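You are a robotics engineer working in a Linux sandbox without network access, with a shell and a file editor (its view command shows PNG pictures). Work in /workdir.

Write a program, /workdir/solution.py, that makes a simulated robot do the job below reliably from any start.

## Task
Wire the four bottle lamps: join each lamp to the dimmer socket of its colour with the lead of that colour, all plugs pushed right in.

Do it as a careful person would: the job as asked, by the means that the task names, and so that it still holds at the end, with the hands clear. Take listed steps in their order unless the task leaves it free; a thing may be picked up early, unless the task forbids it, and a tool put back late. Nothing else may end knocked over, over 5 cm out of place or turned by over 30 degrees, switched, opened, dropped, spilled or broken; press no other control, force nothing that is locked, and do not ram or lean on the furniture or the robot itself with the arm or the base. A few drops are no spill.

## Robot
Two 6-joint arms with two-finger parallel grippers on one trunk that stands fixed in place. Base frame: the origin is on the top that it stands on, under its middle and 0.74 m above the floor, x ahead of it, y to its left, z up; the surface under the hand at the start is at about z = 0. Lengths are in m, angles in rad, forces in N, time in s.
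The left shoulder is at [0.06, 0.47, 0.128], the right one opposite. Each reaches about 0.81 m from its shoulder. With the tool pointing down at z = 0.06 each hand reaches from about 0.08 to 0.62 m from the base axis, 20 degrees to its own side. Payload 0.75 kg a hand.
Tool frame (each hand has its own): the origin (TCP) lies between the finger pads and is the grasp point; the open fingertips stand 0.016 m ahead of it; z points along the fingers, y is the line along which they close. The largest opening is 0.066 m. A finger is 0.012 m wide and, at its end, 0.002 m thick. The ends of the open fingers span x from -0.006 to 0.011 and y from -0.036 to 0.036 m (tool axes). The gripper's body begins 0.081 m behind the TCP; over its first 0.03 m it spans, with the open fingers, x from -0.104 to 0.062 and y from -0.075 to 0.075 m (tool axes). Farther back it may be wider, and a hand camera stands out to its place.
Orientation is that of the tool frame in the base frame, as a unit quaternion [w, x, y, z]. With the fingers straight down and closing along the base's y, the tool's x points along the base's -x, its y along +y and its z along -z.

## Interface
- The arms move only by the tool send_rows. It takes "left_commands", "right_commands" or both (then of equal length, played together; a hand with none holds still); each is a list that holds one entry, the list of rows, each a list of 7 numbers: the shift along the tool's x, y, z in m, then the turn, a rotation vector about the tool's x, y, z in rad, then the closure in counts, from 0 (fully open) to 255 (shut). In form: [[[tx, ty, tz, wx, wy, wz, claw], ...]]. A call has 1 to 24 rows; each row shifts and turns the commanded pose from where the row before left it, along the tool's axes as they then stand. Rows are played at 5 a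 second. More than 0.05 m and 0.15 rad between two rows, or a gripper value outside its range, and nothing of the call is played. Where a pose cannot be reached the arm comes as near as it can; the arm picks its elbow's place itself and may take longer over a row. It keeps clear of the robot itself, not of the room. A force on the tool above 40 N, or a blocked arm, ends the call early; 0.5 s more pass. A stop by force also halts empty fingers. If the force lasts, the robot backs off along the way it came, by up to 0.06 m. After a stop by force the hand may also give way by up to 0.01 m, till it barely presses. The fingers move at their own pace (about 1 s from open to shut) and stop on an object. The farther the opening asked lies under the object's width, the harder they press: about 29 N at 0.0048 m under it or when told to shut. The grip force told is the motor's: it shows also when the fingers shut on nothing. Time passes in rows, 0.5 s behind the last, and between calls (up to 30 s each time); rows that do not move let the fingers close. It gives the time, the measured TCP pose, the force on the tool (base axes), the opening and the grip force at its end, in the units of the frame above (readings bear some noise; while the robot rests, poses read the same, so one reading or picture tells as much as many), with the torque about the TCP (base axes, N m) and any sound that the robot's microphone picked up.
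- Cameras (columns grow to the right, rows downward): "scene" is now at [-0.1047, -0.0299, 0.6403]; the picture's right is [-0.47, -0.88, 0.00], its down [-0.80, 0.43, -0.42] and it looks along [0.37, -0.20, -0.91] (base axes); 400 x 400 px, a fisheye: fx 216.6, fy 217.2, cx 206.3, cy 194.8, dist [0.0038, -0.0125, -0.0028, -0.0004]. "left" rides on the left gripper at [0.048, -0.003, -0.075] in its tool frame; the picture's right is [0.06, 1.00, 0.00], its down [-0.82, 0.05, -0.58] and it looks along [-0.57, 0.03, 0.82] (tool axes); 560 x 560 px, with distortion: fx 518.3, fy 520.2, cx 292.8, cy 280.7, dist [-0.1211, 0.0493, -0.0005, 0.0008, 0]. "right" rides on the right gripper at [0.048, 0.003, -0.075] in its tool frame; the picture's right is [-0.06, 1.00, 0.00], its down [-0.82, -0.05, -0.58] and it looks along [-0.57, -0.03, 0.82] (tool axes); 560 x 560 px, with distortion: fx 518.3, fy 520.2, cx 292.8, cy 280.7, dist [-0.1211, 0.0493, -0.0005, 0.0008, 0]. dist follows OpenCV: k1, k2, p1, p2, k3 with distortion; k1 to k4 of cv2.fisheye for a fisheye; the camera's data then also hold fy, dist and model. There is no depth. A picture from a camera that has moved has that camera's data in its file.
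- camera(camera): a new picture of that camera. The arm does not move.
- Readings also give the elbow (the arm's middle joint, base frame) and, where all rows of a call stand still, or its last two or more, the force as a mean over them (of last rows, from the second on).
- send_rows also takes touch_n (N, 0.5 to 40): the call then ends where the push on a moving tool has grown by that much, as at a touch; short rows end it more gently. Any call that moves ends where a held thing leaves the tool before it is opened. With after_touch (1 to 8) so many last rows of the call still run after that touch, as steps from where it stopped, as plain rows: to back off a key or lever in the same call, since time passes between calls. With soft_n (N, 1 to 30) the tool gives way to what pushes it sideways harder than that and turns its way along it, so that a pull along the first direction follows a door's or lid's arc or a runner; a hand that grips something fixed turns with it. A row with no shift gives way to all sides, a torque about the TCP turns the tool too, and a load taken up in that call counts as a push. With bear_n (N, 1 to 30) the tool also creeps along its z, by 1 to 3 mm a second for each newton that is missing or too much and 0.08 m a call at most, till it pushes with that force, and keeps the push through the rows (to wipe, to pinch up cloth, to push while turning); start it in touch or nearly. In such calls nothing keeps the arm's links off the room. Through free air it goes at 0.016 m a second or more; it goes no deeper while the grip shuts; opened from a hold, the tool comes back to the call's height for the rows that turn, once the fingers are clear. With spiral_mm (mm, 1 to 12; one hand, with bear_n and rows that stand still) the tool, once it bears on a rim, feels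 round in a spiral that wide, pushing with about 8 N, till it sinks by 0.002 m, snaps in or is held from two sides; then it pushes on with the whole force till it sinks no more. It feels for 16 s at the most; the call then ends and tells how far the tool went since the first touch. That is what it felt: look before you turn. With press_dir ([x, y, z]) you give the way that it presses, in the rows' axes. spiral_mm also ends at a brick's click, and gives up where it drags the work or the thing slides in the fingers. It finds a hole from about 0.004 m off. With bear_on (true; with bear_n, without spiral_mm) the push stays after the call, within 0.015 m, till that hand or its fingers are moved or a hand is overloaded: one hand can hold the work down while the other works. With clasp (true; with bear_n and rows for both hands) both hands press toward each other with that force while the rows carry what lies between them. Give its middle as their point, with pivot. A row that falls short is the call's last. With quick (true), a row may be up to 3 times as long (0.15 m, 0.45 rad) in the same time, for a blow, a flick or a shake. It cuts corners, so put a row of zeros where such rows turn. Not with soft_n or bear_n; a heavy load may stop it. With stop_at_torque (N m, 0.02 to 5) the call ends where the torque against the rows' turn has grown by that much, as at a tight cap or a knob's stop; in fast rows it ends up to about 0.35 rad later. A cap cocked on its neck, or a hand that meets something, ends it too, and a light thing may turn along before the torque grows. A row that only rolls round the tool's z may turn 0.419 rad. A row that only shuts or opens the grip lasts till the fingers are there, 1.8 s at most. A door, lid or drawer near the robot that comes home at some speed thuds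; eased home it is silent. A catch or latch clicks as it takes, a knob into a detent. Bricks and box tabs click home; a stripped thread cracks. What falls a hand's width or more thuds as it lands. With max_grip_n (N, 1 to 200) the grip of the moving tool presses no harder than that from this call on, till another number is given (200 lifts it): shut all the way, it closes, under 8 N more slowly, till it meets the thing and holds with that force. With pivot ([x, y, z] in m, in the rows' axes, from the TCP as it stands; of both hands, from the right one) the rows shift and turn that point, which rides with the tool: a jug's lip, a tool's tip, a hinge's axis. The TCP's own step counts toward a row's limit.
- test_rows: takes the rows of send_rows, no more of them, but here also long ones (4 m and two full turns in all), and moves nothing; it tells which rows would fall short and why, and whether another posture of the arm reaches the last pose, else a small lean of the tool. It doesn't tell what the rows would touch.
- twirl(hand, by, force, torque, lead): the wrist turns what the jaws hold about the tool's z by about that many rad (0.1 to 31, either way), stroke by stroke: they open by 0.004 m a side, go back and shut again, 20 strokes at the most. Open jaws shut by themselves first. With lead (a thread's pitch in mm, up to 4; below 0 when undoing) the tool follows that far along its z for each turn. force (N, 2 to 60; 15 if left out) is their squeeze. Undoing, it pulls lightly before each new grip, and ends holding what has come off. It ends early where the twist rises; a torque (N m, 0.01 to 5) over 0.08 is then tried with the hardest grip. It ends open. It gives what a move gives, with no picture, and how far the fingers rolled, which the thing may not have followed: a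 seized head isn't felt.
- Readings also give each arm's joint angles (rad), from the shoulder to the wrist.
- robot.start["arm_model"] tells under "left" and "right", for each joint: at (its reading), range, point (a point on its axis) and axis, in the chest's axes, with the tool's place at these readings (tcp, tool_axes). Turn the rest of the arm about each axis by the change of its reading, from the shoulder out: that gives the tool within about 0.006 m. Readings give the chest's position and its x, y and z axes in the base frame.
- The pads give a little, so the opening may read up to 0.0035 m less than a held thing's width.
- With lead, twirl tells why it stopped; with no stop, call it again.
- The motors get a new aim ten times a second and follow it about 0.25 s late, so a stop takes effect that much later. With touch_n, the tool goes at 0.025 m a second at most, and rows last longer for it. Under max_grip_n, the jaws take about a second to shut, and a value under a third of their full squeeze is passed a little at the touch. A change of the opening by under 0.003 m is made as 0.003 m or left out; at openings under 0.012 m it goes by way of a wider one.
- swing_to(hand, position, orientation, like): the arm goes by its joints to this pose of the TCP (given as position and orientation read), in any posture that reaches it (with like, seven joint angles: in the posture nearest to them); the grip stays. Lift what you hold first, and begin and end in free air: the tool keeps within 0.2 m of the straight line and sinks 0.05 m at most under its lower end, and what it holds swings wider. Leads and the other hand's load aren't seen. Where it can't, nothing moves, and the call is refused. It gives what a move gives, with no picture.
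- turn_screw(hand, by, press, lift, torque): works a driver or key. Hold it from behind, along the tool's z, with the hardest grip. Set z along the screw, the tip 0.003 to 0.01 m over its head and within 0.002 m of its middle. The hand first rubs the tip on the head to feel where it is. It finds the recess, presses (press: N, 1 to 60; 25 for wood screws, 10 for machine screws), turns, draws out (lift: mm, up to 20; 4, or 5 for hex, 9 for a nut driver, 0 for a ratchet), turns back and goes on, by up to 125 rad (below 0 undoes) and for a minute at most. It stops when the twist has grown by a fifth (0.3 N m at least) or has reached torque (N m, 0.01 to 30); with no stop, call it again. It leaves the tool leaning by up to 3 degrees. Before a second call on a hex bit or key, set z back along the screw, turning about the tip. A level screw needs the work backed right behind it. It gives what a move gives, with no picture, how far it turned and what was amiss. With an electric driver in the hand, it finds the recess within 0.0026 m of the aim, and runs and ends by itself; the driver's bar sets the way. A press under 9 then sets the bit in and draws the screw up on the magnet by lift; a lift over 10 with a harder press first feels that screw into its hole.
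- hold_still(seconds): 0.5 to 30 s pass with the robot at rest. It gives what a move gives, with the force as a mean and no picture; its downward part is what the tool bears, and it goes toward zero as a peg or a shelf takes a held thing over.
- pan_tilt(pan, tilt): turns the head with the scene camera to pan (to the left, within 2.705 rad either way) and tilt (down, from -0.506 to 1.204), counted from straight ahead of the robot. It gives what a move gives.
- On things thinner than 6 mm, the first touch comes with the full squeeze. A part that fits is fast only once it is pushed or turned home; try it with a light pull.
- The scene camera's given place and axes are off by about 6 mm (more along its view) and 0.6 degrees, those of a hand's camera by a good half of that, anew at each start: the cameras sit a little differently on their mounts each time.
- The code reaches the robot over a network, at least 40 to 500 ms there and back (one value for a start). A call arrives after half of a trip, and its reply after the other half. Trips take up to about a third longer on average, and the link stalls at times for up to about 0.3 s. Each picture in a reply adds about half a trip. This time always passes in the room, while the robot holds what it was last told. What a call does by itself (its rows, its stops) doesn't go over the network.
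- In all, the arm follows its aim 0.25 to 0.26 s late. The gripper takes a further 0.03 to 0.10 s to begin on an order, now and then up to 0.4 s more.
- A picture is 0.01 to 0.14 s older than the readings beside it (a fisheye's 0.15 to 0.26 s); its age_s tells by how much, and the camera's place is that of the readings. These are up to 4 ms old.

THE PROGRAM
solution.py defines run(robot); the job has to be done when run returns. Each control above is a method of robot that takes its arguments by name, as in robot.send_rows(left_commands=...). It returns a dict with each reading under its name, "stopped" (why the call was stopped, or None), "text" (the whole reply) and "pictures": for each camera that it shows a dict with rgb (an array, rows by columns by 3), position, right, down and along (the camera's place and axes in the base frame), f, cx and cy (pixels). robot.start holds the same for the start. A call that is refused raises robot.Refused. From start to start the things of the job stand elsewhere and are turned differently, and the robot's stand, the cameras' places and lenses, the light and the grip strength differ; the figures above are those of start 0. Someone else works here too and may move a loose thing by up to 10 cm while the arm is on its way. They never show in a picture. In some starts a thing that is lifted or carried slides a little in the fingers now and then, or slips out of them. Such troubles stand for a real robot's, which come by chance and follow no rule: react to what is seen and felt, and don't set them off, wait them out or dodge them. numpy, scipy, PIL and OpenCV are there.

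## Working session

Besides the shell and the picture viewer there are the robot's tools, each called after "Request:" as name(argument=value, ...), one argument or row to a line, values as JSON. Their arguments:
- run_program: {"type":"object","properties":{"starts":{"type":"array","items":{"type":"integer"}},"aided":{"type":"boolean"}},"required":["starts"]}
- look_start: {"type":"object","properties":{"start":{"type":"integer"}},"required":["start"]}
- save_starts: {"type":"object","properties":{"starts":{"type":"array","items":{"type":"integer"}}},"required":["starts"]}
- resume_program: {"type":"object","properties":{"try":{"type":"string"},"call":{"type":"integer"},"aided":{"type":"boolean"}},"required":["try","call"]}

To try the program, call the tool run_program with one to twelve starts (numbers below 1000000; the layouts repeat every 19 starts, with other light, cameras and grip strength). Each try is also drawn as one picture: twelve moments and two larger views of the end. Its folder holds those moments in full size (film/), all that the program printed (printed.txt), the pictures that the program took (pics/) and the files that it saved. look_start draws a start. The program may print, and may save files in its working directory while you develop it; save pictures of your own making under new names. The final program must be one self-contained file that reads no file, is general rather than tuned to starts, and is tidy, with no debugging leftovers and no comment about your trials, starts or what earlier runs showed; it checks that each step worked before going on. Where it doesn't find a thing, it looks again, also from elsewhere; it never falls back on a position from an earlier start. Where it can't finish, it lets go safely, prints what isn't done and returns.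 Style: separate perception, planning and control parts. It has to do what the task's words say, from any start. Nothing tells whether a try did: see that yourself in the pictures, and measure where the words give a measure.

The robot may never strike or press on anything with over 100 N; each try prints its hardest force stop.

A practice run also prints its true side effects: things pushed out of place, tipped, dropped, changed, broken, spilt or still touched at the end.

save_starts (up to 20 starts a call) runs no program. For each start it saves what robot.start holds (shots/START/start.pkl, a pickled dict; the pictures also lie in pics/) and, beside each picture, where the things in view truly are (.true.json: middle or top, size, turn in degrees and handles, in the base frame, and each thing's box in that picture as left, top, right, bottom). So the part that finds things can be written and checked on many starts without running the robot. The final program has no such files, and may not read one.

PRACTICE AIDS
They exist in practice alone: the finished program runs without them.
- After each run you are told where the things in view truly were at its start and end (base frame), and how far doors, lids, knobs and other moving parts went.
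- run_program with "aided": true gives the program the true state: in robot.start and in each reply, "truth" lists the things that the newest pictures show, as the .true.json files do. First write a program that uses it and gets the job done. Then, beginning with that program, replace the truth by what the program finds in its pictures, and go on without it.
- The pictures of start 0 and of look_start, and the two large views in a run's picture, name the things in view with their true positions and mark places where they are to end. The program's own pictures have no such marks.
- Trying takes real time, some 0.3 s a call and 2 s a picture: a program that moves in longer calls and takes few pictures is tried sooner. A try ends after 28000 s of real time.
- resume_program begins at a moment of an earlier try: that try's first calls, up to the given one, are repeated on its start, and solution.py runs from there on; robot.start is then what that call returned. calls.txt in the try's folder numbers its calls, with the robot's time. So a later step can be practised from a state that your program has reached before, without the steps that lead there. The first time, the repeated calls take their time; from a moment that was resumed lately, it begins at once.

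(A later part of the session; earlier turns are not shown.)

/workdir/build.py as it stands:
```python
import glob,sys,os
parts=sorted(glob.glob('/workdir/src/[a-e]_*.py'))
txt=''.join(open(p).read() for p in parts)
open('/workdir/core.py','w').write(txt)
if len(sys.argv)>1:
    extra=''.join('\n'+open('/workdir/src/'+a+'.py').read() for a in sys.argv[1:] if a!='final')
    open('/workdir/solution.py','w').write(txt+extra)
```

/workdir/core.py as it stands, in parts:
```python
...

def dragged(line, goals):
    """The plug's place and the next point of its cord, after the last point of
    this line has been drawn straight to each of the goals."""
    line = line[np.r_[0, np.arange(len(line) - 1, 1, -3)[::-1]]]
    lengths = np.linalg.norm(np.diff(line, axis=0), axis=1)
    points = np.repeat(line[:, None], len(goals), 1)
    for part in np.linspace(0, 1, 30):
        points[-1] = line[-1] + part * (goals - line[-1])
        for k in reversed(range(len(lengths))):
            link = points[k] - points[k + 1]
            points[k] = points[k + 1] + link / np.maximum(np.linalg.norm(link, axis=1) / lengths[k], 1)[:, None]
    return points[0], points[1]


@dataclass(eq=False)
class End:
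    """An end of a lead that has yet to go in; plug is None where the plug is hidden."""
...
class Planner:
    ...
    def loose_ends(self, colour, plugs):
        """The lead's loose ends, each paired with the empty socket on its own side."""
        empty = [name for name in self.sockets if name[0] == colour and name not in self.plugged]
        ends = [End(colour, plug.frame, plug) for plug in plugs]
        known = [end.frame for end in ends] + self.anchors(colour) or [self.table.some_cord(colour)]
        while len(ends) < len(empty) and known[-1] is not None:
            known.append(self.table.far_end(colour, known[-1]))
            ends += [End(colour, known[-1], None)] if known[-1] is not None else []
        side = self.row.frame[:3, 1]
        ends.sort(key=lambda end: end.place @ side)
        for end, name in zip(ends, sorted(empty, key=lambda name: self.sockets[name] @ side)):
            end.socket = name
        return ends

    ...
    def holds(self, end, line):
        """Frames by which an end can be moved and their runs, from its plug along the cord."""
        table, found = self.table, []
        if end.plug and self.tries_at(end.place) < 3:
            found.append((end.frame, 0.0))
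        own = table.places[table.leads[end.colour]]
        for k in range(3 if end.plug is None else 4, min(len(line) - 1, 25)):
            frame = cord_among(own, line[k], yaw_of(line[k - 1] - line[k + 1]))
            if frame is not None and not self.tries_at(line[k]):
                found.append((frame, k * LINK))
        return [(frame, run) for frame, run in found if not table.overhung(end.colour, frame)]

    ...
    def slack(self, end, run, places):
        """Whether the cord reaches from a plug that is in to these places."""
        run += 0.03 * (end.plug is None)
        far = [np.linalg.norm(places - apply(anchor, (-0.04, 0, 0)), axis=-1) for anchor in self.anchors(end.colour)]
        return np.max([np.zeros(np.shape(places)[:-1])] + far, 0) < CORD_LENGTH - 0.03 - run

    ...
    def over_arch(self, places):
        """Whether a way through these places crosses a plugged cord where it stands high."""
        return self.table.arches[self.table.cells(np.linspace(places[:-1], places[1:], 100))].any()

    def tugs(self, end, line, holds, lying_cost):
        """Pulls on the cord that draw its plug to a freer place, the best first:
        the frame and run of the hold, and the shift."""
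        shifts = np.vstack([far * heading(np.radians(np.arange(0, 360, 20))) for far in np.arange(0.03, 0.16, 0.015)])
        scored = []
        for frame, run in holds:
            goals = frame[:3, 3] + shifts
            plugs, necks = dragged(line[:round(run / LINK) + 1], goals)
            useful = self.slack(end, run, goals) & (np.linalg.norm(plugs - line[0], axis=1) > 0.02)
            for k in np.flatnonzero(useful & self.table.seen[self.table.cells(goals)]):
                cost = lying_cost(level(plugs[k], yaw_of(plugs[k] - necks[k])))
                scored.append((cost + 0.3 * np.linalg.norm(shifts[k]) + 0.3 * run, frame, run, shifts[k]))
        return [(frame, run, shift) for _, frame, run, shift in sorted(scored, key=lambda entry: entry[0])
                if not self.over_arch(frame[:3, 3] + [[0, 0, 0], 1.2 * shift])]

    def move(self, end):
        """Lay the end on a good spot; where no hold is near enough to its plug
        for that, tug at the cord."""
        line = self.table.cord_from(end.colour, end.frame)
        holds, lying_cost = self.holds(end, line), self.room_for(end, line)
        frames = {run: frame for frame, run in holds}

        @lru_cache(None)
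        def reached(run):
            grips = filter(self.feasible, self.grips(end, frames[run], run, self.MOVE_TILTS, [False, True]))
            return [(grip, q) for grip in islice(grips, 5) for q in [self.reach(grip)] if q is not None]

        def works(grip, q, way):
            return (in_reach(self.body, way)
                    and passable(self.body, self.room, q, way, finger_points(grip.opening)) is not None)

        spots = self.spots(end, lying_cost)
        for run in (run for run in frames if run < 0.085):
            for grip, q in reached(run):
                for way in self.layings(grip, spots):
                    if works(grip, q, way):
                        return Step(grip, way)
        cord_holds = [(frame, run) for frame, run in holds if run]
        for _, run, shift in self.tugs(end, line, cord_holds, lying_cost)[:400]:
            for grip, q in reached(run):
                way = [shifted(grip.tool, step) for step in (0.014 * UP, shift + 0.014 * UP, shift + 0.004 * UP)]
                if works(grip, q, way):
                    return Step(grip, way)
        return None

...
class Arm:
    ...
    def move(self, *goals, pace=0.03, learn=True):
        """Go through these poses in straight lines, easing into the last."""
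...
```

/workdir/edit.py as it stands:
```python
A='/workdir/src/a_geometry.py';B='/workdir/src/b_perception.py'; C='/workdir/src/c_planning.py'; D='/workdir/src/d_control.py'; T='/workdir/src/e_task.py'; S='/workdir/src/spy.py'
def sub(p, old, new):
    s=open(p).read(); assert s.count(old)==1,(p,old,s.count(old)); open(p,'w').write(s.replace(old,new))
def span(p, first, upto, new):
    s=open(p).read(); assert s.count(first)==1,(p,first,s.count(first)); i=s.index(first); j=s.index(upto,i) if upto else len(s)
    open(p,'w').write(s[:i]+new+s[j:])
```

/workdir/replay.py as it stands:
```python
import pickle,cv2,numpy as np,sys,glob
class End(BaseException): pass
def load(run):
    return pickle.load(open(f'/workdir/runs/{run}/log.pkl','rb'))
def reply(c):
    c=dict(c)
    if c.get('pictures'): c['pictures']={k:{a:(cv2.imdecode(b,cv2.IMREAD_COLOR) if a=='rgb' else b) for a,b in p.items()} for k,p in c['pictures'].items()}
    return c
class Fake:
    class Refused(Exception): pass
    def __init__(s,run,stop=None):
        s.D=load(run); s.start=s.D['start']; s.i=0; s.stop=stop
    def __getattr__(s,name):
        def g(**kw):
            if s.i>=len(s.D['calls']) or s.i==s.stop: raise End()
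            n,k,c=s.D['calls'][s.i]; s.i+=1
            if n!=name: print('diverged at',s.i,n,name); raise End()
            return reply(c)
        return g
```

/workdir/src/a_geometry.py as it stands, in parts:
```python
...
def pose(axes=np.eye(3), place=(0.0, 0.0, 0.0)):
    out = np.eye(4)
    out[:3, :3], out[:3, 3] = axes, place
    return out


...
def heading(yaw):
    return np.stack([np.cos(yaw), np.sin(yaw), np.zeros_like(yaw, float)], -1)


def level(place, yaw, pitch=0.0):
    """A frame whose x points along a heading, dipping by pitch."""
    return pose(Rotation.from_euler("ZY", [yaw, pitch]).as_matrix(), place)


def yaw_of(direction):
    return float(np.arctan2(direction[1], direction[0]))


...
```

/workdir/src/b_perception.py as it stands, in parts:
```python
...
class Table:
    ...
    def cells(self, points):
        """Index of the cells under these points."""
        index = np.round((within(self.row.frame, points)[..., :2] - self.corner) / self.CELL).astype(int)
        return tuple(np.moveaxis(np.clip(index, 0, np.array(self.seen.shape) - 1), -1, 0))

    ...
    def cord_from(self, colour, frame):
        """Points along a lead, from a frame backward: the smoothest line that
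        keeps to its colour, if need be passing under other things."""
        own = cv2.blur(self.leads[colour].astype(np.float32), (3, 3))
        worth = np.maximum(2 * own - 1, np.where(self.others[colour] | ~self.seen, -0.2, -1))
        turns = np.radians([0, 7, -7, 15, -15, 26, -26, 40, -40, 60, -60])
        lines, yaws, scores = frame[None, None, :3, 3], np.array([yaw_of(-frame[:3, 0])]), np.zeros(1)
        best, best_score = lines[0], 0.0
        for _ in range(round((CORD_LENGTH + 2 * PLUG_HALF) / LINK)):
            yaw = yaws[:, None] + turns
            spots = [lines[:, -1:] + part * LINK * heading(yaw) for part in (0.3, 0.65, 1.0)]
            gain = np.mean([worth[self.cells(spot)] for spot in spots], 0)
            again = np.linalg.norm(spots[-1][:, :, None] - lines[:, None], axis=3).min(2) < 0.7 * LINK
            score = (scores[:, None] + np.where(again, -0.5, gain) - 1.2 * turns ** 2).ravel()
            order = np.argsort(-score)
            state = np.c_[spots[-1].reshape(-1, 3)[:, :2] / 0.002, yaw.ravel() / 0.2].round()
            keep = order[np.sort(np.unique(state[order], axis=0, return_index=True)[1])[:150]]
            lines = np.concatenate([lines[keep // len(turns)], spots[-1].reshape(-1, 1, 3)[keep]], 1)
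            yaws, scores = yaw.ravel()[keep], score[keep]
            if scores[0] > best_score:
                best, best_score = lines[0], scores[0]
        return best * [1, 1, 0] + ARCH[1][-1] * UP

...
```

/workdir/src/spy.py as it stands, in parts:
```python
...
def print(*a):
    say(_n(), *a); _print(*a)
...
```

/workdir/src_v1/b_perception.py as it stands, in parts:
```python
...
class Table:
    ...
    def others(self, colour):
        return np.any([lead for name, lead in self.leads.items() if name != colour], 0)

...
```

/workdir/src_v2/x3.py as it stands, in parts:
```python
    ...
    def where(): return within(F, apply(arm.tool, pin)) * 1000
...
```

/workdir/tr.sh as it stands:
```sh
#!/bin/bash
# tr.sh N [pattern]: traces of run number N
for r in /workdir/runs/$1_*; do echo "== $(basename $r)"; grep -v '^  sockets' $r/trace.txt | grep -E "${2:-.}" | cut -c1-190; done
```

```bash
cd /workdir && python3 - <<'E'
from edit import *
sub(B,"""        worth = np.maximum(2 * own - 1, np.where(self.others[colour] | ~self.seen, -0.2, -1))
""","""        worth = np.maximum(2 * own - 1, np.where(self.others[colour] | ~self.seen, -0.2, -1))
        worth = np.pad(worth[1:-1, 1:-1], 1, constant_values=-1)
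""")
E
python3 build.py dev spy && python3 offline.py 013_start9 47 142 190 284 365 380
```

```text
[47] ends pd(258,-53,-8) pl(273,43,-9) yd(355,-168,20) yl(343,-87,15) gl(426,-477,?) gd(422,-383,?) bl(347,-313,-20) bd(370,-232,-21) under:
  STEP green lamp MOVE run 0.03 open 22 tilt 42 flip 0 cost 0.16 turn -12 [0. 0.] [ 396.2 -474.6] -> [ 319.3 -447.2]
t 5.0
[142] ends pd(258,-53,-9) pl(272,42,-8) yd(386,-224,36) yl(339,-92,34) gl(425,-482,?) gd(421,-383,?) under:
  STEP yellow dimmer MOVE run 0.16 open 18 tilt 15 flip 0 cost 0.00 turn 0 [0. 0.] [ 235.4 -252. ] -> [ 309.5 -121.4]
t 4.1
[190] ends pd(258,-52,-9) pl(273,43,-8) yd(393,-222,19) gl(417,-478,?) gd(419,-382,?) under:
  STEP yellow dimmer MOVE run 0.16 open 18 tilt 30 flip 1 cost 0.02 turn 0 [0. 0.] [ 252.3 -198.2] -> [ 356.8 -115.5]
t 4.3
[284] ends yd(393,-222,18) gl(422,-478,?) gd(424,-383,?) under:
  STEP yellow dimmer MOVE run 0.16 open 18 tilt 15 flip 0 cost 0.00 turn 0 [0. 0.] [ 252.8 -197.6] -> [270.8 -93. ]
t 4.0
[365] ends yd(394,-222,18) gd(419,-377,?) under:
  STEP yellow dimmer MOVE run 0.18 open 18 tilt 30 flip 1 cost 0.02 turn 0 [0. 0.] [ 251.6 -177.9] -> [354.6 -95.4]
t 4.5
[380] ends yd(395,-225,36) gd(417,-375,?) under: yd
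  STEP yellow dimmer MOVE run 0.14 open 18 tilt 15 flip 0 cost 0.00 turn 0 [0. 0.] [ 262.3 -214.7] -> [ 279.7 -110.4]
t 4.2
```

View /workdir/view/m.png

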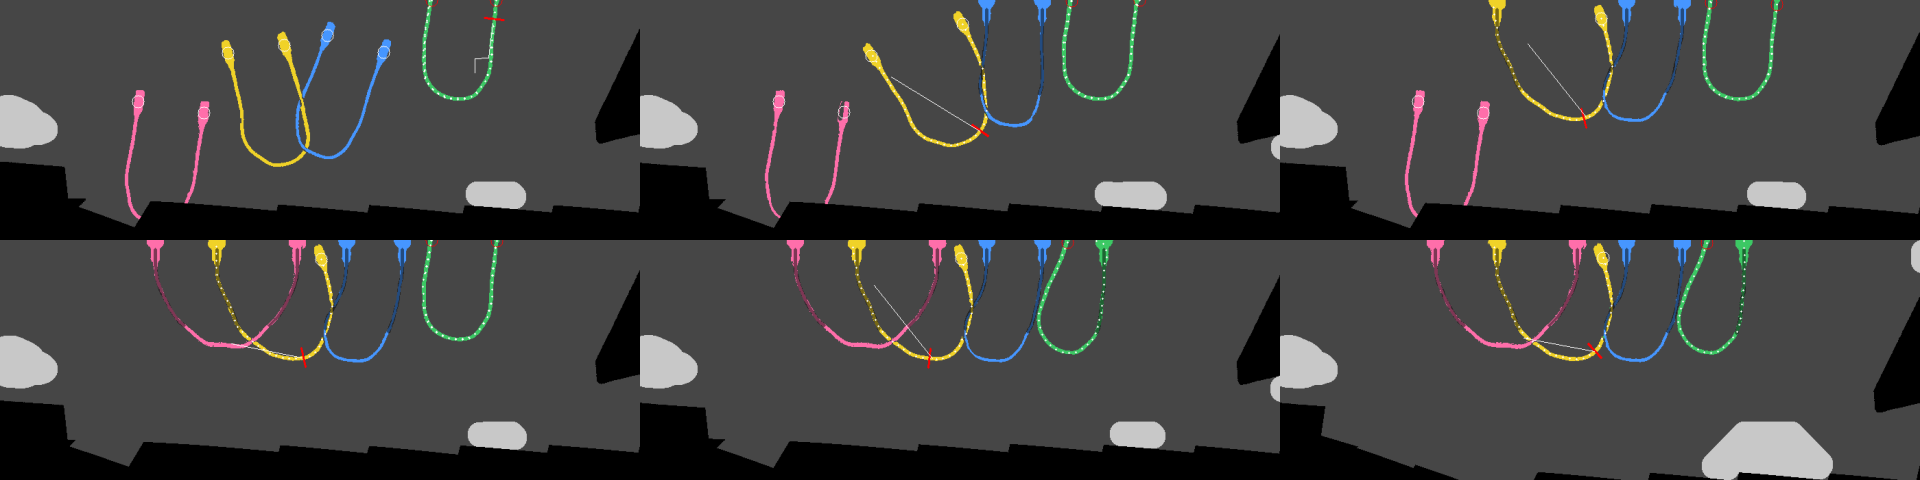

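```bash
cd /workdir && python3 - <<'E'
from edit import *
span(C,"def dragged(line, goals):","@dataclass(eq=False)","")
sub(C,"""            ends += [End(colour, known[-1], None)] if known[-1] is not None else []
""","""            if known[-1] is not None:
                ends.append(End(colour, known[-1] @ pose(place=(0.02, 0, 0)), None))
""")
sub(C,"range(3 if end.plug is None else 4,","range(4 if end.plug else 5,")
sub(C,"""        run += 0.03 * (end.plug is None)
""","")
span(C,"    def tugs(self","    def move(self, end):",'''    def tugs(self, end, holds, lying_cost):
        """Pulls that draw the cord taut and its plug to a freer place, the best
        first: the run of the hold, and the shift."""
        shifts = np.vstack([far * heading(np.radians(np.arange(0, 360, 20))) for far in np.arange(0.03, 0.16, 0.015)])
        scored = []
        for frame, run in holds:
            goals = frame[:3, 3] + shifts
            useful = self.slack(end, run, goals) & (np.linalg.norm(end.place - goals, axis=1) > run + 0.015)
            for goal in goals[useful & self.table.seen[self.table.cells(goals)]]:
                shift, lying = goal - frame[:3, 3], level(goal, yaw_of(end.place - goal)) @ pose(place=(run, 0, 0))
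                if not self.over_arch(frame[:3, 3] + [[0, 0, 0], 1.2 * shift]):
                    scored.append((lying_cost(lying) + 0.3 * np.linalg.norm(shift) + 0.3 * run, run, shift))
        return [(run, shift) for _, run, shift in sorted(scored, key=lambda entry: entry[0])]

''')
sub(C,"for _, run, shift in self.tugs(end, line, cord_holds, lying_cost)[:400]:","for run, shift in self.tugs(end, cord_holds, lying_cost)[:400]:")
E
python3 build.py dev spy && python3 offline.py 013_start9 47 142 190 284 365 380
```

```text
[47] ends pd(258,-53,-8) pl(273,43,-9) yd(355,-168,20) yl(343,-87,15) gl(446,-479,?) gd(442,-387,?) bl(347,-313,-20) bd(370,-232,-21) under:
  STEP green lamp MOVE run 0.05 open 22 tilt 42 flip 0 cost 0.16 turn -12 [0. 0.] [ 396.2 -474.6] -> [ 299.5 -467.4]
t 3.5
[142] ends pd(258,-53,-9) pl(272,42,-8) yd(386,-224,36) yl(339,-92,34) gl(444,-488,?) gd(440,-388,?) under:
  STEP yellow dimmer MOVE run 0.16 open 18 tilt 15 flip 1 cost 0.00 turn 0 [0. 0.] [ 235.4 -252. ] -> [ 179.  -204.4]
t 3.9
[190] ends pd(258,-52,-9) pl(273,43,-8) yd(393,-222,19) gl(436,-481,?) gd(439,-386,?) under:
  STEP yellow dimmer MOVE run 0.14 open 18 tilt 15 flip 0 cost 0.00 turn 0 [0. 0.] [ 261.2 -214.7] -> [ 222.9 -148.9]
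t 3.9
[284] ends yd(393,-222,18) gl(442,-481,?) gd(444,-386,?) under:
  STEP yellow dimmer MOVE run 0.14 open 18 tilt 15 flip 0 cost 0.00 turn 0 [0. 0.] [ 261.7 -214.4] -> [ 215.  -174.9]
t 3.9
[365] ends yd(394,-222,18) gd(437,-384,?) under:
  STEP yellow dimmer MOVE run 0.14 open 18 tilt 15 flip 0 cost 0.00 turn 0 [0. 0.] [ 262.1 -214.5] -> [ 215.4 -175.1]
t 3.8
[380] ends yd(395,-225,36) gd(436,-383,?) under: yd
  STEP yellow dimmer MOVE run 0.14 open 18 tilt 15 flip 0 cost 0.00 turn 0 [0. 0.] [ 262.3 -214.7] -> [ 215.5 -175.3]
t 3.8
```

View /workdir/view/m.png

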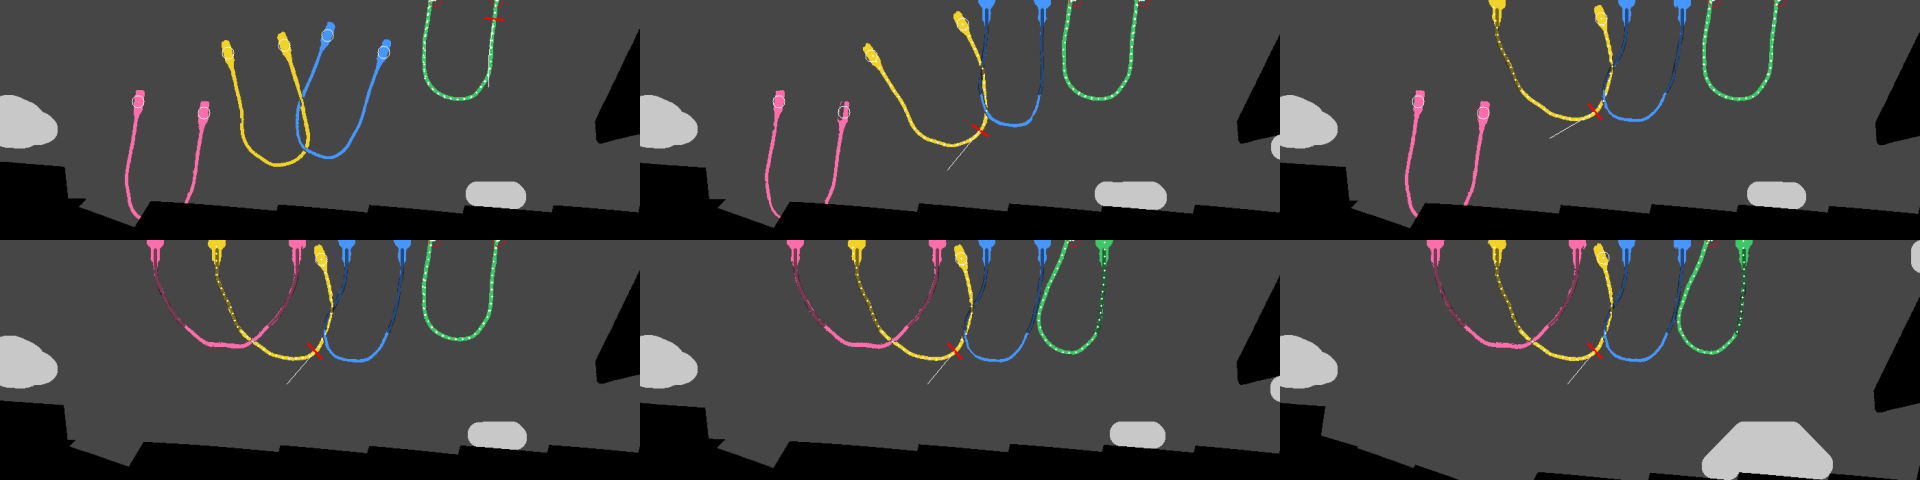

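Request:
run_program(
  starts=[9,12,13],
  aided=true,
)

```text
start 9: the program ran to its end; ended at 672 s after 496 calls; force stops 0; side effects: none; picture: runs/014_start9/film.png
truly, at the start (base frame, m): pink lead middle [0.165, 0.008, 0.003]; yellow lead middle [0.249, -0.157, 0.004]; yellow plug middle [0.355, -0.173, 0.007], turned -72.0 degrees; blue lead middle [0.261, -0.241, 0.004]; blue plug middle [0.37, -0.236, 0.006], turned -112.0 degrees; blue plug middle [0.346, -0.318, 0.006], turned -111.0 degrees; green lead middle [0.343, -0.425, 0.003]; green plug middle [0.452, -0.391, 0.006], turned -98.0 degrees; green plug middle [0.439, -0.486, 0.006], turned -98.0 degrees; sorter base middle [0.315, 0.39, 0.051], turned -90.0 degrees; coin sorter leaflet middle [0.584, 0.39, 0.133], turned -90.0 degrees; green coin tube middle [0.208, 0.498, 0.035], turned 90.0 degrees; purple coin tube middle [0.208, 0.444, 0.035], turned 90.0 degrees; pink coin tube middle [0.208, 0.39, 0.035], turned 90.0 degrees; tube holder middle [0.208, 0.39, 0.007], turned -90.0 degrees; blue coin tube middle [0.208, 0.336, 0.035], turned 90.0 degrees
truly, at the end (base frame, m): pink lead middle [0.315, -0.088, 0.02]; pink plug middle [0.407, -0.192, 0.033], turned -90.0 degrees; yellow lead middle [0.312, -0.144, 0.017]; yellow plug middle [0.407, -0.075, 0.032], turned -90.0 degrees; yellow plug middle [0.407, -0.156, 0.032], turned -90.0 degrees; blue lead middle [0.319, -0.265, 0.018]; blue plug middle [0.406, -0.264, 0.032], turned -91.0 degrees; blue plug middle [0.407, -0.345, 0.032], turned -90.0 degrees; green lead middle [0.315, -0.332, 0.02]; green plug middle [0.407, -0.228, 0.032], turned -90.0 degrees; sorter base middle [0.315, 0.39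, 0.051], turned -90.0 degrees; coin sorter leaflet middle [0.584, 0.39, 0.133], turned -90.0 degrees; green coin tube middle [0.208, 0.498, 0.035], turned 90.0 degrees; purple coin tube middle [0.208, 0.444, 0.035], turned 90.0 degrees; pink coin tube middle [0.208, 0.39, 0.035], turned 90.0 degrees; tube holder middle [0.208, 0.39, 0.007], turned -90.0 degrees
All four lamps are wired to the dimmer.

start 12: the program ran to its end; ended at 531 s after 488 calls; force stops 0; side effects: none; picture: runs/014_start12/film.png
truly, at the start (base frame, m): pink lead middle [0.274, 0.065, 0.003]; yellow lead middle [0.254, -0.124, 0.003]; blue lead middle [0.28, -0.29, 0.003]; blue plug middle [0.384, -0.335, 0.006], turned -88.0 degrees; green lead middle [0.337, -0.431, 0.003]; green plug middle [0.444, -0.393, 0.006], turned -95.0 degrees; green plug middle [0.435, -0.488, 0.006], turned -95.0 degrees; coin sorter leaflet middle [0.584, 0.39, 0.133], turned -90.0 degrees; sorter base middle [0.315, 0.39, 0.051], turned -90.0 degrees; green coin tube middle [0.208, 0.498, 0.035], turned 90.0 degrees; purple coin tube middle [0.208, 0.444, 0.035], turned 90.0 degrees; pink coin tube middle [0.208, 0.39, 0.035], turned 90.0 degrees; tube holder middle [0.208, 0.39, 0.007], turned -90.0 degrees; blue coin tube middle [0.208, 0.336, 0.035], turned 90.0 degrees; yellow coin tube middle [0.208, 0.282, 0.035], turned 90.0 degrees; bottle-top hopper middle [0.235, 0.175, 0.028], turned 90.0 degrees
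truly, at the end (base frame, m): pink lead middle [0.315, -0.087, 0.019]; pink plug middle [0.407, -0.192, 0.032], turned -90.0 degrees; yellow lead middle [0.305, -0.119, 0.015]; yellow plug middle [0.407, -0.075, 0.032], turned -90.0 degrees; yellow plug middle [0.407, -0.156, 0.032], turned -90.0 degrees; blue lead middle [0.305, -0.304, 0.017]; blue plug middle [0.407, -0.264, 0.032], turned -91.0 degrees; blue plug middle [0.407, -0.345, 0.033], turned -90.0 degrees; green lead middle [0.314, -0.33, 0.022]; green plug middle [0.407, -0.228, 0.032], turned -90.0 degrees; coin sorter leaflet middle [0.584, 0.39, 0.133], turned -90.0 degrees; sorter base middle [0.315, 0.39, 0.051], turned -90.0 degrees; green coin tube middle [0.208, 0.498, 0.035], turned 90.0 degrees; purple coin tube middle [0.208, 0.444, 0.035], turned 90.0 degrees; pink coin tube middle [0.208, 0.39, 0.035], turned 90.0 degrees; tube holder middle [0.208, 0.39, 0.007], turned -90.0 degrees
All four lamps are wired to the dimmer.

start 13: the program ran to its end; ended at 631 s after 483 calls; force stops 0; side effects: none; picture: runs/014_start13/film.png
truly, at the start (base frame, m): pink lead middle [0.245, 0.032, 0.003]; yellow lead middle [0.244, -0.109, 0.004]; blue lead middle [0.245, -0.106, 0.005]; green lead middle [0.216, -0.282, 0.003]; sorter base middle [0.315, 0.44, 0.051], turned -90.0 degrees; coin sorter leaflet middle [0.584, 0.44, 0.133], turned -90.0 degrees; pink coin tube middle [0.208, 0.44, 0.035], turned 90.0 degrees; purple coin tube middle [0.208, 0.494, 0.035], turned 90.0 degrees; green coin tube middle [0.208, 0.548, 0.035], turned 90.0 degrees; blue coin tube middle [0.208, 0.386, 0.035], turned 90.0 degrees; tube holder middle [0.208, 0.44, 0.007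], turned -90.0 degrees; yellow coin tube middle [0.208, 0.332, 0.035], turned 90.0 degrees; bottle-top hopper middle [0.235, 0.225, 0.028], turned 90.0 degrees
truly, at the end (base frame, m): pink lead middle [0.315, -0.038, 0.018]; pink plug middle [0.407, -0.142, 0.032], turned -91.0 degrees; yellow lead middle [0.314, -0.092, 0.015]; yellow plug middle [0.407, -0.025, 0.032], turned -90.0 degrees; yellow plug middle [0.407, -0.106, 0.033], turned -90.0 degrees; blue lead middle [0.321, -0.215, 0.017]; blue plug middle [0.407, -0.214, 0.032], turned -91.0 degrees; blue plug middle [0.407, -0.295, 0.032], turned -90.0 degrees; green lead middle [0.315, -0.28, 0.019]; green plug middle [0.407, -0.178, 0.033], turned -91.0 degrees; sorter base middle [0.315, 0.44, 0.051], turned -90.0 degrees; coin sorter leaflet middle [0.584, 0.44, 0.133], turned -90.0 degrees; pink coin tube middle [0.208, 0.44, 0.035], turned 90.0 degrees; purple coin tube middle [0.208, 0.494, 0.035], turned 90.0 degrees; green coin tube middle [0.208, 0.548, 0.035], turned 90.0 degrees; blue coin tube middle [0.208, 0.386, 0.035], turned 90.0 degrees
setback: stopped in row 7 (right hand): the arm was blocked (upper arm on something outside); the commanded pose is now the measured one
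All four lamps are wired to the dimmer.
```

```bash
cd /workdir && ./tr.sh 014 | grep -v refind
```

```text
== 014_start12
[29] cal [ 0.    0.1   0.28 -0.59  1.   -0.24] [-0.9  0.6  1.3] [ 0.12 -0.04  0.08]
[47] sockets 0  []
[47] ends pd(331,-34,-35) pl(385,45,-35) yd(343,-194,-12) yl(364,-101,-13) gl(436,-493,?) gd(435,-395,?) bl(381,-336,1) bd(379,-240,2) under:
  STEP green lamp MOVE run 0.05 open 22 tilt 42 flip 0 cost 0.16 turn -12 [0. 0.] [ 386.4 -486. ] -> [ 292.  -431.3]
  [55] took w 2.2 f 32 fz 4 miss [ 0.2  0.1 -0.1]
[78] sockets 0  []
[78] ends pd(331,-34,-35) pl(385,44,-35) yd(342,-194,-12) yl(364,-100,-12) gl(352,-454,-12) gd(434,-396,?) bl(381,-336,2) bd(379,-240,1) under:
  STEP green dimmer MOVE run 0.05 open 18 tilt 42 flip 0 cost 0.06 turn 0 [0. 0.] [ 386.3 -381.4] -> [ 292.3 -381.3]
  [90] took w 2.0 f 32 fz 1 miss [ 1.9  0.8 -0.8]
[113] sockets 0  []
[113] ends pd(330,-34,-35) pl(385,44,-35) yd(343,-194,-13) yl(364,-100,-13) gl(352,-453,1) gd(343,-381,2) bl(381,-336,1) bd(379,-240,1) under:
  STEP blue lamp plug run 0.00 open 26 tilt 40 flip 0 cost 0.00 turn 0 [-2.  0.] [ 380.7 -336. ]
  [124] took w 10.1 f 32 fz -0 miss [ 2.  -1.  -0.5]
  [129] held [-0.1 -0.1  0.1] [-1.   1.3] q0.79
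  [139] push OK roll 0 [-2.9  0.3 -0.3] -> [11.3  0.1  1.6] 6 7 14 19 16
[160] sockets 1 b:-0.9 []
[160] ends pd(331,-35,-35) pl(385,44,-35) yd(342,-194,-13) yl(364,-101,-13) gl(352,-453,2) gd(343,-381,3) bd(379,-240,2) under:
  STEP blue dimmer plug run 0.00 open 26 tilt 40 flip 0 cost 0.00 turn 0 [-2.  0.] [ 378.7 -239.6]
  [169] took w 10.4 f 32 fz 0 miss [-0.1 -0.6 -0.7]
  [174] held [ 0.  -0.1  0.3] [-0.8  0.5] q0.79
  [185] push OK roll 0 [-2.  -0.2  0.7] -> [11.5  0.  -0.3] 4 8 12 16 14 26
[206] sockets 2 b:-0.1 b:0.1 []
[206] ends pd(330,-34,-35) pl(385,45,-35) yd(342,-194,-13) yl(364,-100,-12) gl(352,-453,1) gd(343,-381,2) under:
  STEP pink lamp plug run 0.00 open 33 tilt 40 flip 0 cost 0.30 turn 24 [-2.  0.] [384.9  44.5]
  [215] took w 10.1 f 32 fz 4 miss [-0.6  0.7 -0.7]
  [220] held [ 1.9 -0.1  0.5] [ 0.2 -0.2] q0.75
  [231] push OK roll 0 [-1.4  0.   0. ] -> [10.1 -0.5 -0.2] 7 5 14 15 21 19
[252] sockets 3 b:-0.6 b:0.1 p:3.8 []
[252] ends pd(333,-43,1) yd(342,-194,-13) yl(364,-101,-12) gl(352,-454,1) gd(343,-382,2) under:
  STEP yellow dimmer plug run 0.00 open 26 tilt 40 flip 0 cost 0.00 turn 0 [-2.  0.] [ 342.4 -194.4]
  [261] took w 10.1 f 32 fz 6 miss [ 1.3  0.2 -0.8]
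  [266] held [-0.1 -0.1  0.2] [-1.1 -0.1] q0.81
  [277] push OK roll 0 [-1.8  0.5  0.6] -> [11.3  0.  -0.2] 4 6 12 14 13 25
[298] sockets 4 b:-0.3 y:0.3 b:0.3 p:3.8 []
[298] ends pd(334,-45,1) yl(365,-99,-18) gl(352,-454,1) gd(343,-382,2) under:
  STEP pink dimmer plug run 0.00 open 26 tilt 40 flip 0 cost 0.00 turn 0 [-2.  0.] [334.3 -45.2]
  [307] took w 10.6 f 32 fz 6 miss [-0.4  0.7 -0.7]
  [313] held [ 0.9 -0.1  0.1] [-1.6 -0. ] q0.75
  [324] push OK roll 0 [-2.2 -0.1 -0.5] -> [11.7  0.2  0. ] 5 8 12 18 14 23
[345] sockets 5 b:0.2 p:4.1 y:0.5 b:-0.2 p:3.8 []
[345] ends yl(365,-99,-18) gl(352,-454,1) gd(342,-382,2) under:
  STEP yellow lamp plug run 0.00 open 26 tilt 40 flip 0 cost 0.00 turn 0 [-2.  0.] [365.3 -98.9]
  [356] took w 10.4 f 32 fz 1 miss [-1.4 -0.1 -1.2]
  [362] held [ 0.5 -0.1  0.2] [-1.3 -0.2] q0.75
  [372] push OK roll 0 [-1.3  0.1 -0.1] -> [12.1 -0.4 -0.1] 4 7 11 16 14
[393] sockets 6 b:-0.4 p:3.4 y:0.8 b:0.1 y:0.4 p:3.9 []
[393] ends gl(352,-453,1) gd(343,-382,2) under:
  STEP green dimmer plug run 0.00 open 26 tilt 40 flip 0 cost 0.00 turn 0 [-2.  0.] [ 342.7 -381.8]
  [402] took w 10.6 f 32 fz 5 miss [ 1.6 -1.  -0.3]
  [408] held [ 0.8 -0.1 -0.2] [-1.4  0.7] q0.79
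  [419] push OK roll 0 [-1.8  0.5  0.6] -> [11.3  0.1  1. ] 4 7 10 15 19 19
[440] sockets 7 b:-0.1 p:5.1 y:1.0 g:1.4 b:1.1 y:0.9 p:4.8 []
[440] ends gl(348,-447,-48) under:
  STEP green lamp plug run 0.00 open 26 tilt 40 flip 0 cost 0.00 turn 0 [-2.  0.] [ 348.3 -446.5]
  [449] took w 10.6 f 32 fz 0 miss [ 0.7  0.9 -0.5]
  [455] held [-0.5 -0.1  0.2] [-1.5  0.1] q0.79
  [465] push OK roll -12 [-2.4  0.8  0.5] -> [12.4 -0.2  0.1] 6 8 13 19 26
[486] sockets 8 g:0.3 b:0.4 p:3.9 y:1.2 g:1.4 b:1.1 y:0.6 p:2.8 []
[488] All four lamps are wired to the dimmer.
cpu 61 s; sounds []
== 014_start13
[60] cal [ 0.    0.22 -0.22  1.04 -0.19  0.66] [-0.3  0.8  5.1] [-0.2   0.08  0.18]
[76] sockets 0  []
[76] ends pd(358,45,31) pl(309,128,31) yd(358,-135,11) yl(332,-28,20) gl(312,-344,-9) gd(327,-249,-9) bl(329,-183,-23) bd(358,-95,-17) under:
  STEP blue lamp plug run 0.00 open 26 tilt 40 flip 0 cost 0.00 turn 0 [-2.  0.] [ 328.7 -182.8]
  [84] took w 10.6 f 28 fz 7 miss [-0.2  0.4 -0.4]
  [90] held [-0.3 -0.1  0.5] [-0.6 -0.2] q0.81
  [100] push OK roll 0 [-2.3 -0.5  0.1] -> [10.9  0.2  0.6] 11 11 18 15 28
[118] sockets 1 b:-0.1 []
[118] ends pd(357,45,31) pl(309,129,31) yd(362,-137,46) yl(315,-62,65) gl(312,-344,-9) gd(328,-250,-4) bd(366,-93,15) under: gd
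  STEP green dimmer MOVE run 0.11 open 12 tilt 30 flip 1 cost 0.22 turn 0 [ 0.  -2.8] [ 219.5 -237.4] -> [ 131.7 -317.4]
  [130] took w 2.3 f 28 fz -0 miss [-0.3 -0.6 -2.4]
[152] sockets 1 b:0.4 []
[152] ends pd(357,45,31) pl(309,128,31) yd(363,-137,52) yl(316,-65,65) gl(290,-343,13) gd(235,-301,-5) bd(366,-93,15) under:
  STEP blue dimmer plug run 0.00 open 26 tilt 40 flip 0 cost 0.00 turn 0 [-2.  0.] [366.4 -92.8]
  [161] took w 10.6 f 27 fz 6 miss [ 0.2  1.  -0.7]
  [167] held [-0.2 -0.1  0.5] [-0.9  0.2] q0.79
  [177] push OK roll 0 [-1.7  0.3  0.2] -> [11.3 -0.4  0.8] 5 9 11 19 14
[195] sockets 2 b:-0.4 b:-0.1 []
[195] ends pd(358,46,31) pl(309,128,31) yd(365,-137,64) yl(298,-117,51) gl(290,-343,14) gd(236,-301,-5) under:
  STEP yellow lamp plug run 0.00 open 30 tilt 40 flip 0 cost 0.10 turn -12 [-2.  0.] [ 298.  -116.7]
  [205] took w 10.6 f 28 fz 5 miss [-3.1  1.6 -1.3]
  [211] held [ 1.  -0.2  1.1] [ 0.  -0.8] q0.81
  [221] push OK roll 0 [-1.2  0.1  0.1] -> [11.6 -0.2  0.4] 5 11 17 14 17
[239] sockets 3 b:-0.4 b:-0.1 y:1.3 []
[239] ends pd(357,46,31) pl(309,128,31) yd(389,-157,31) gl(290,-343,14) gd(236,-301,-6) under:
  STEP yellow dimmer plug run 0.00 open 26 tilt 20 flip 0 cost 0.10 turn 0 [-2.  0.] [ 388.8 -157.5]
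  [248] took w 10.6 f 28 fz -0 miss [-0.2  0.4  1.1]
  [254] held [ 0.5 -0.2 -1.4] [-3.1 -0.4] q0.79
  [264] push OK roll 0 [-1.1 -0.1 -0.2] -> [11.4 -0.3  0.3] 8 7 14 17 18
[282] sockets 4 b:-0.2 b:0.1 y:0.1 y:1.1 []
[282] ends pd(357,46,31) pl(309,129,31) gl(290,-343,14) gd(236,-301,-6) under:
  STEP pink dimmer plug run 0.00 open 26 tilt 40 flip 0 cost 0.00 turn 0 [-2.  0.] [357.5  46. ]
  [294] took w 10.3 f 28 fz -0 miss [ 1.  -0.9 -1.1]
  [300] held [-0.2 -0.1  0.6] [-2.1  0.2] q0.75
  [310] push OK roll 0 [-1.3 -0.1  0.8] -> [11.2 -0.1  1.2] 5 8 12 16 18
[328] sockets 5 b:0.1 b:0.4 p:3.6 y:-0.1 y:0.8 []
[328] ends pl(305,109,65) gl(290,-344,14) gd(236,-301,-6) under:
  STEP pink lamp plug run 0.00 open 26 tilt 40 flip 0 cost 0.00 turn 0 [-2.  0.] [305.1 109.1]
  [337] took w 10.6 f 28 fz 6 miss [-3.5  2.5 -0.3]
  [343] held [-0.4 -0.1  0.1] [-1.   0.6] q0.75
  [353] push OK roll 0 [-1.1  0.5 -0.5] -> [11.2 -0.1  0.6] 6 8 13 19 18
[371] sockets 6 b:0.1 b:0.4 p:3.1 y:-0.7 y:1.5 p:1.4 []
[371] ends gl(290,-343,14) gd(236,-301,-5) under:
  STEP green dimmer plug run 0.00 open 26 tilt 30 flip 0 cost 0.00 turn 0 [-2.  0.] [ 235.9 -300.6]
[374] setback: stopped in row 7 (right hand): the arm was blocked (upper arm on something outside); the commanded pose is now the measured one
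[389] sockets 6 b:-0.4 b:0.1 p:3.4 y:0.1 y:0.8 p:0.9 []
[389] ends gl(290,-344,14) gd(236,-301,-6) under:
  STEP green lamp plug run 0.00 open 30 tilt 40 flip 0 cost 0.10 turn -12 [-2.  0.] [ 290.2 -343.5]
  [401] took w 10.3 f 28 fz -1 miss [ 4.  -1.3 -1. ]
  [406] held [-0.2  0.   1.3] [1.1 1.8] q0.67
  [419] push OK roll -12 [-2.3 -0.1 -1.2] -> [10.9 -0.2  1.4] 7 8 13 19 19
[437] sockets 7 g:0.3 b:-0.2 b:0.1 p:4.1 y:-0.1 y:1.3 p:1.4 []
[437] ends gd(254,-278,54) under:
  STEP green dimmer plug run 0.00 open 26 tilt 20 flip 0 cost 0.10 turn 0 [-2.  0.] [ 254.5 -278.1]
  [447] took w 10.6 f 28 fz 1 miss [-0.2  0.5 -1.6]
  [453] held [ 0.3 -0.1 -0.6] [-3.6 -0. ] q0.79
  [463] push OK roll 0 [-1.6  0.4  0.1] -> [11.9  0.1  0.5] 6 10 13 19 22
[481] sockets 8 g:0.5 b:0.1 b:0.1 p:3.9 y:0.4 g:1.1 y:1.1 p:1.4 []
[483] All four lamps are wired to the dimmer.
cpu 54 s; sounds []
== 014_start9
[29] cal [-0.   -0.06 -0.02  2.   -0.3  -1.42] [-1.7  3.3 -1.5] [ 0.08 -0.11 -0.08]
[47] sockets 0  []
[47] ends pd(258,-53,-9) pl(273,42,-9) yd(355,-168,19) yl(343,-87,16) gl(445,-486,?) gd(440,-385,?) bl(347,-313,-21) bd(370,-232,-21) under:
  STEP green lamp MOVE run 0.05 open 22 tilt 42 flip 0 cost 0.16 turn -12 [0. 0.] [ 396.  -474.5] -> [ 302.6 -440.2]
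  [59] took w 2.2 f 33 fz 1 miss [-1.1 -0.3 -1.8]
[82] sockets 0  []
[82] ends pd(258,-53,-9) pl(273,42,-8) yd(355,-168,19) yl(343,-87,16) gl(350,-467,-28) gd(442,-386,?) bl(347,-314,-20) bd(370,-232,-22) under:
  STEP green dimmer MOVE run 0.05 open 18 tilt 42 flip 0 cost 0.06 turn 0 [0. 0.] [ 395.6 -367.2] -> [ 301.4 -340.2]
  [94] took w 2.0 f 33 fz -0 miss [-0.3  0.1 -1.7]
[117] sockets 0  []
[117] ends pd(258,-53,-8) pl(273,42,-9) yd(355,-168,19) yl(343,-87,16) gl(350,-467,-31) gd(363,-369,-24) bl(347,-314,-21) bd(370,-232,-22) under:
  STEP yellow dimmer plug run 0.00 open 26 tilt 40 flip 0 cost 0.00 turn 0 [-2.  0.] [ 355.1 -168.5]
  [125] took w 10.4 f 33 fz 7 miss [ 0.1  1.  -0.3]
  [130] held [ 0.1 -0.1  0.2] [-1.3  0.2] q0.81
  [141] push OK roll 0 [-2.3 -0.2  0.2] -> [10.9  0.2  0.4] 5 8 13 15 20 18
[162] sockets 1 y:0.3 []
[162] ends pd(258,-53,-9) pl(273,42,-9) yl(344,-84,4) gl(350,-467,-31) gd(363,-369,-24) bl(347,-314,-20) bd(372,-232,-28) under:
  STEP yellow lamp plug run 0.00 open 26 tilt 40 flip 0 cost 0.00 turn 0 [-2.  0.] [344. -84.]
  [173] took w 10.6 f 33 fz 0 miss [ 0.  -0.7 -1.3]
  [178] held [ 0.7 -0.1  0.4] [-1.7 -0.2] q0.81
  [189] push OK roll 0 [-1.8 -0.1 -0.7] -> [11.6  0.1  0.3] 4 5 13 17 19 19
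[210] sockets 2 y:-0.2 y:0.1 []
[210] ends pd(258,-53,-9) pl(273,42,-8) gl(350,-467,-31) gd(364,-369,-24) bl(347,-313,-22) bd(373,-231,-32) under:
  STEP green lamp plug run 0.00 open 26 tilt 40 flip 0 cost 0.00 turn 0 [-2.  0.] [ 350.1 -467.3]
  [220] took w 10.6 f 33 fz 5 miss [-1.9 -0.6 -1.2]
  [226] held [ 0.9 -0.1  0.3] [-2.6 -0.7] q0.81
  [236] push OK roll -12 [-2.1  0.3  0.2] -> [11.5  0.1  0.8] 6 11 15 21 20
[257] sockets 3 g:0.4 y:0.3 y:-0.3 []
[257] ends pd(258,-53,-8) pl(273,42,-8) gd(368,-366,-20) bl(347,-313,-22) bd(373,-231,-32) under:
  STEP blue dimmer plug run 0.00 open 26 tilt 40 flip 0 cost 0.00 turn 0 [-2.  0.] [ 372.7 -231.5]
  [265] took w 10.6 f 33 fz 10 miss [ 0.4 -0.6 -0.8]
  [271] held [ 0.2 -0.1  0.2] [-1.6  0.1] q0.81
  [281] push OK roll 0 [-2.4  0.5 -0.6] -> [10.7  0.4  0.1] 12 9 13 20 15
[302] sockets 4 g:0.3 b:0.1 y:0.0 y:0.2 []
[302] ends pd(258,-53,-8) pl(272,42,-9) gd(368,-367,-20) bl(346,-313,-24) under:
  STEP green dimmer plug run 0.00 open 26 tilt 40 flip 0 cost 0.00 turn 0 [-2.  0.] [ 368.1 -366.6]
  [313] took w 10.6 f 33 fz 0 miss [-0.4 -1.4 -1.6]
  [319] held [ 0.4 -0.1  0.7] [-1.1  0.1] q0.79
  [330] push OK roll 0 [-2.  -0.9  0.2] -> [11.4  0.2  0.3] 5 9 14 16 22 15
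[351] sockets 5 g:-0.1 b:1.1 y:0.2 g:0.9 y:-0.1 []
[351] ends pd(258,-53,-8) pl(273,43,-8) bl(346,-313,-24) under:
  STEP blue lamp plug run 0.00 open 26 tilt 40 flip 0 cost 0.00 turn 0 [-2.  0.] [ 346.1 -313.4]
  [361] took w 10.6 f 33 fz 5 miss [-0.4 -0.3 -1.4]
  [367] held [ 0.5 -0.1  0.6] [-1.  -0.3] q0.83
  [377] push OK roll 0 [-1.7 -0.4 -0.2] -> [11.3  0.2  0.2] 7 11 16 21 22
[398] sockets 6 g:0.4 b:1.1 b:-0.3 y:0.0 g:0.7 y:-0.1 []
[398] ends pd(258,-53,-8) pl(273,43,-9) under:
  STEP pink dimmer plug run 0.00 open 26 tilt 20 flip 0 cost 0.10 turn 0 [-2.  0.] [258.4 -52.7]
  [406] took w 10.4 f 33 fz 7 miss [ 0.3  1.1 -0.1]
  [412] held [-0.4 -0.1 -0.7] [-2.7 -0.4] q0.75
  [423] push OK roll 0 [-1.6  0.5  0.4] -> [10.8 -0.  -0.3] 7 9 14 19 16 26
[444] sockets 7 g:0.4 b:1.6 b:0.3 p:3.8 y:0.5 g:1.3 y:0.4 []
[444] ends pl(278,37,66) under:
  STEP pink lamp plug run 0.00 open 30 tilt 40 flip 0 cost 0.10 turn -12 [-2.  0.] [277.5  36.9]
  [455] took w 10.6 f 33 fz -1 miss [-0.4 -0.5 -2.2]
  [461] held [ 1.  -0.1  1.7] [-1.1  0.7] q0.77
  [473] push OK roll 0 [-2.3 -0.2 -0.3] -> [12.3  0.3  0.4] 5 9 15 20 24 21 23
[494] sockets 8 g:0.3 b:0.7 b:-0.4 p:2.6 y:0.5 g:0.8 y:0.1 p:0.8 []
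[496] All four lamps are wired to the dimmer.
cpu 59 s; sounds []
```

```bash
cd /workdir && python3 - <<'E'
import replay,numpy as np
np.set_printoptions(precision=3,suppress=True,linewidth=200)
D=replay.load('014_start13')
for i in range(369,378):
    n,k,c=D['calls'][i-1]
    print(i,n,len(k.get('right_commands',[[]])[0]),c.get('right_position'),c.get('right_joint angles'),c.get('right_elbow'),c.get('right_force'),c.get('stopped'))
print(D['calls'][373][2]['text'])
print(D['calls'][372][2]['text'])
E
ls runs/014_start13 runs/014_start13/film; sed -n 370,378p runs/014_start13/calls.txt; cat runs/014_start13/printed.txt
```

```text
369 test_rows 7 None None None None None
370 send_rows 7 [0.191, -0.4835, 0.2325] [-0.066, -0.616, 0.0, 2.119, -0.024, 1.857, -0.086] [-0.064, -0.4621, 0.4072] [-4.1, 0.2, -3.9] None
371 camera 0 None None None None None
372 send_rows 2 [0.1917, -0.4839, 0.2335] [-0.068, -0.616, 0.0, 2.115, -0.026, 1.857, -0.086] [-0.064, -0.4621, 0.4072] [-1.9, 0.9, -1.2] None
373 test_rows 11 None None None None None
374 send_rows 11 [0.216, -0.3893, 0.1375] [0.667, -0.703, 0.0, 2.485, -0.176, 1.225, 0.796] [-0.0571, -0.5619, 0.3948] [1.3, -3.9, -2.8] stopped in row 7 (right hand): the arm was blocked (upper arm on something outside); the commanded pose is now the measured one
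375 test_rows 7 None None None None None
376 send_rows 7 [0.1928, -0.4854, 0.2364] [-0.075, -0.602, 0.0, 2.1, -0.028, 1.871, -0.108] [-0.0601, -0.4609, 0.4089] [-4.2, 0.0, -4.8] None
377 camera 0 None None None None None
time_s: 492.8
left_position: [0.3955, 0.4709, 0.2045]
left_orientation: [-0.003, 0.0, 1.0, 0.002]
left_force: [0.9, -0.5, -0.6]
left_torque: [0.0, 0.0, -0.03]
left_gripper_width: 0.0659
left_grasp_force: 0.0
left_joint angles: [0.0, -0.07, 0.0, 1.733, -0.003, 1.487, -0.002]
left_elbow: [0.0982, 0.47, 0.431]
right_position: [0.216, -0.3893, 0.1375]
right_orientation: [0.106, 0.04, 0.993, -0.018]
right_force: [1.3, -3.9, -2.8]
right_torque: [0.09, -0.12, 0.03]
right_gripper_width: 0.026
right_grasp_force: 0.1
right_joint angles: [0.667, -0.703, 0.0, 2.485, -0.176, 1.225, 0.796]
right_elbow: [-0.0571, -0.5619, 0.3948]
right joints allow a turn about the tool's z of: [2.269, -3.84]
the right upper arm leant on something, up to 45 N
chest position: [-0.0, 0.0001, 0.128]
chest axes: [[1.0, 0.0001, 0.0], [-0.0001, 1.0, -0.0001], [0.0, 0.0001, 1.0]]
head pan, tilt: [-0.365, 0.859]
hardest press of base, trunk or arm so far: 44 N
stops so far: 2
stopped in row 7 (right hand): the arm was blocked (upper arm on something outside); the commanded pose is now the measured one
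every row is in reach
runs/014_start13:
calls.txt
film
film.png
log.pkl
pics
printed.txt
solution.py
trace.txt

runs/014_start13/film:
00_0s.png
01_25s.png
02_49s.png
03_93s.png
04_118s.png
05_149s.png
06_190s.png
07_240s.png
08_303s.png
09_420s.png
10_520s.png
11_631s.png
370 484.1 s send_rows
371 484.3 s camera
372 490.4 s send_rows
373 490.7 s test_rows
374 492.8 s send_rows
375 493.1 s test_rows
376 495.3 s send_rows
377 495.5 s camera
378 496.0 s test_rows
setback: stopped in row 7 (right hand): the arm was blocked (upper arm on something outside); the commanded pose is now the measured one
All four lamps are wired to the dimmer.
```

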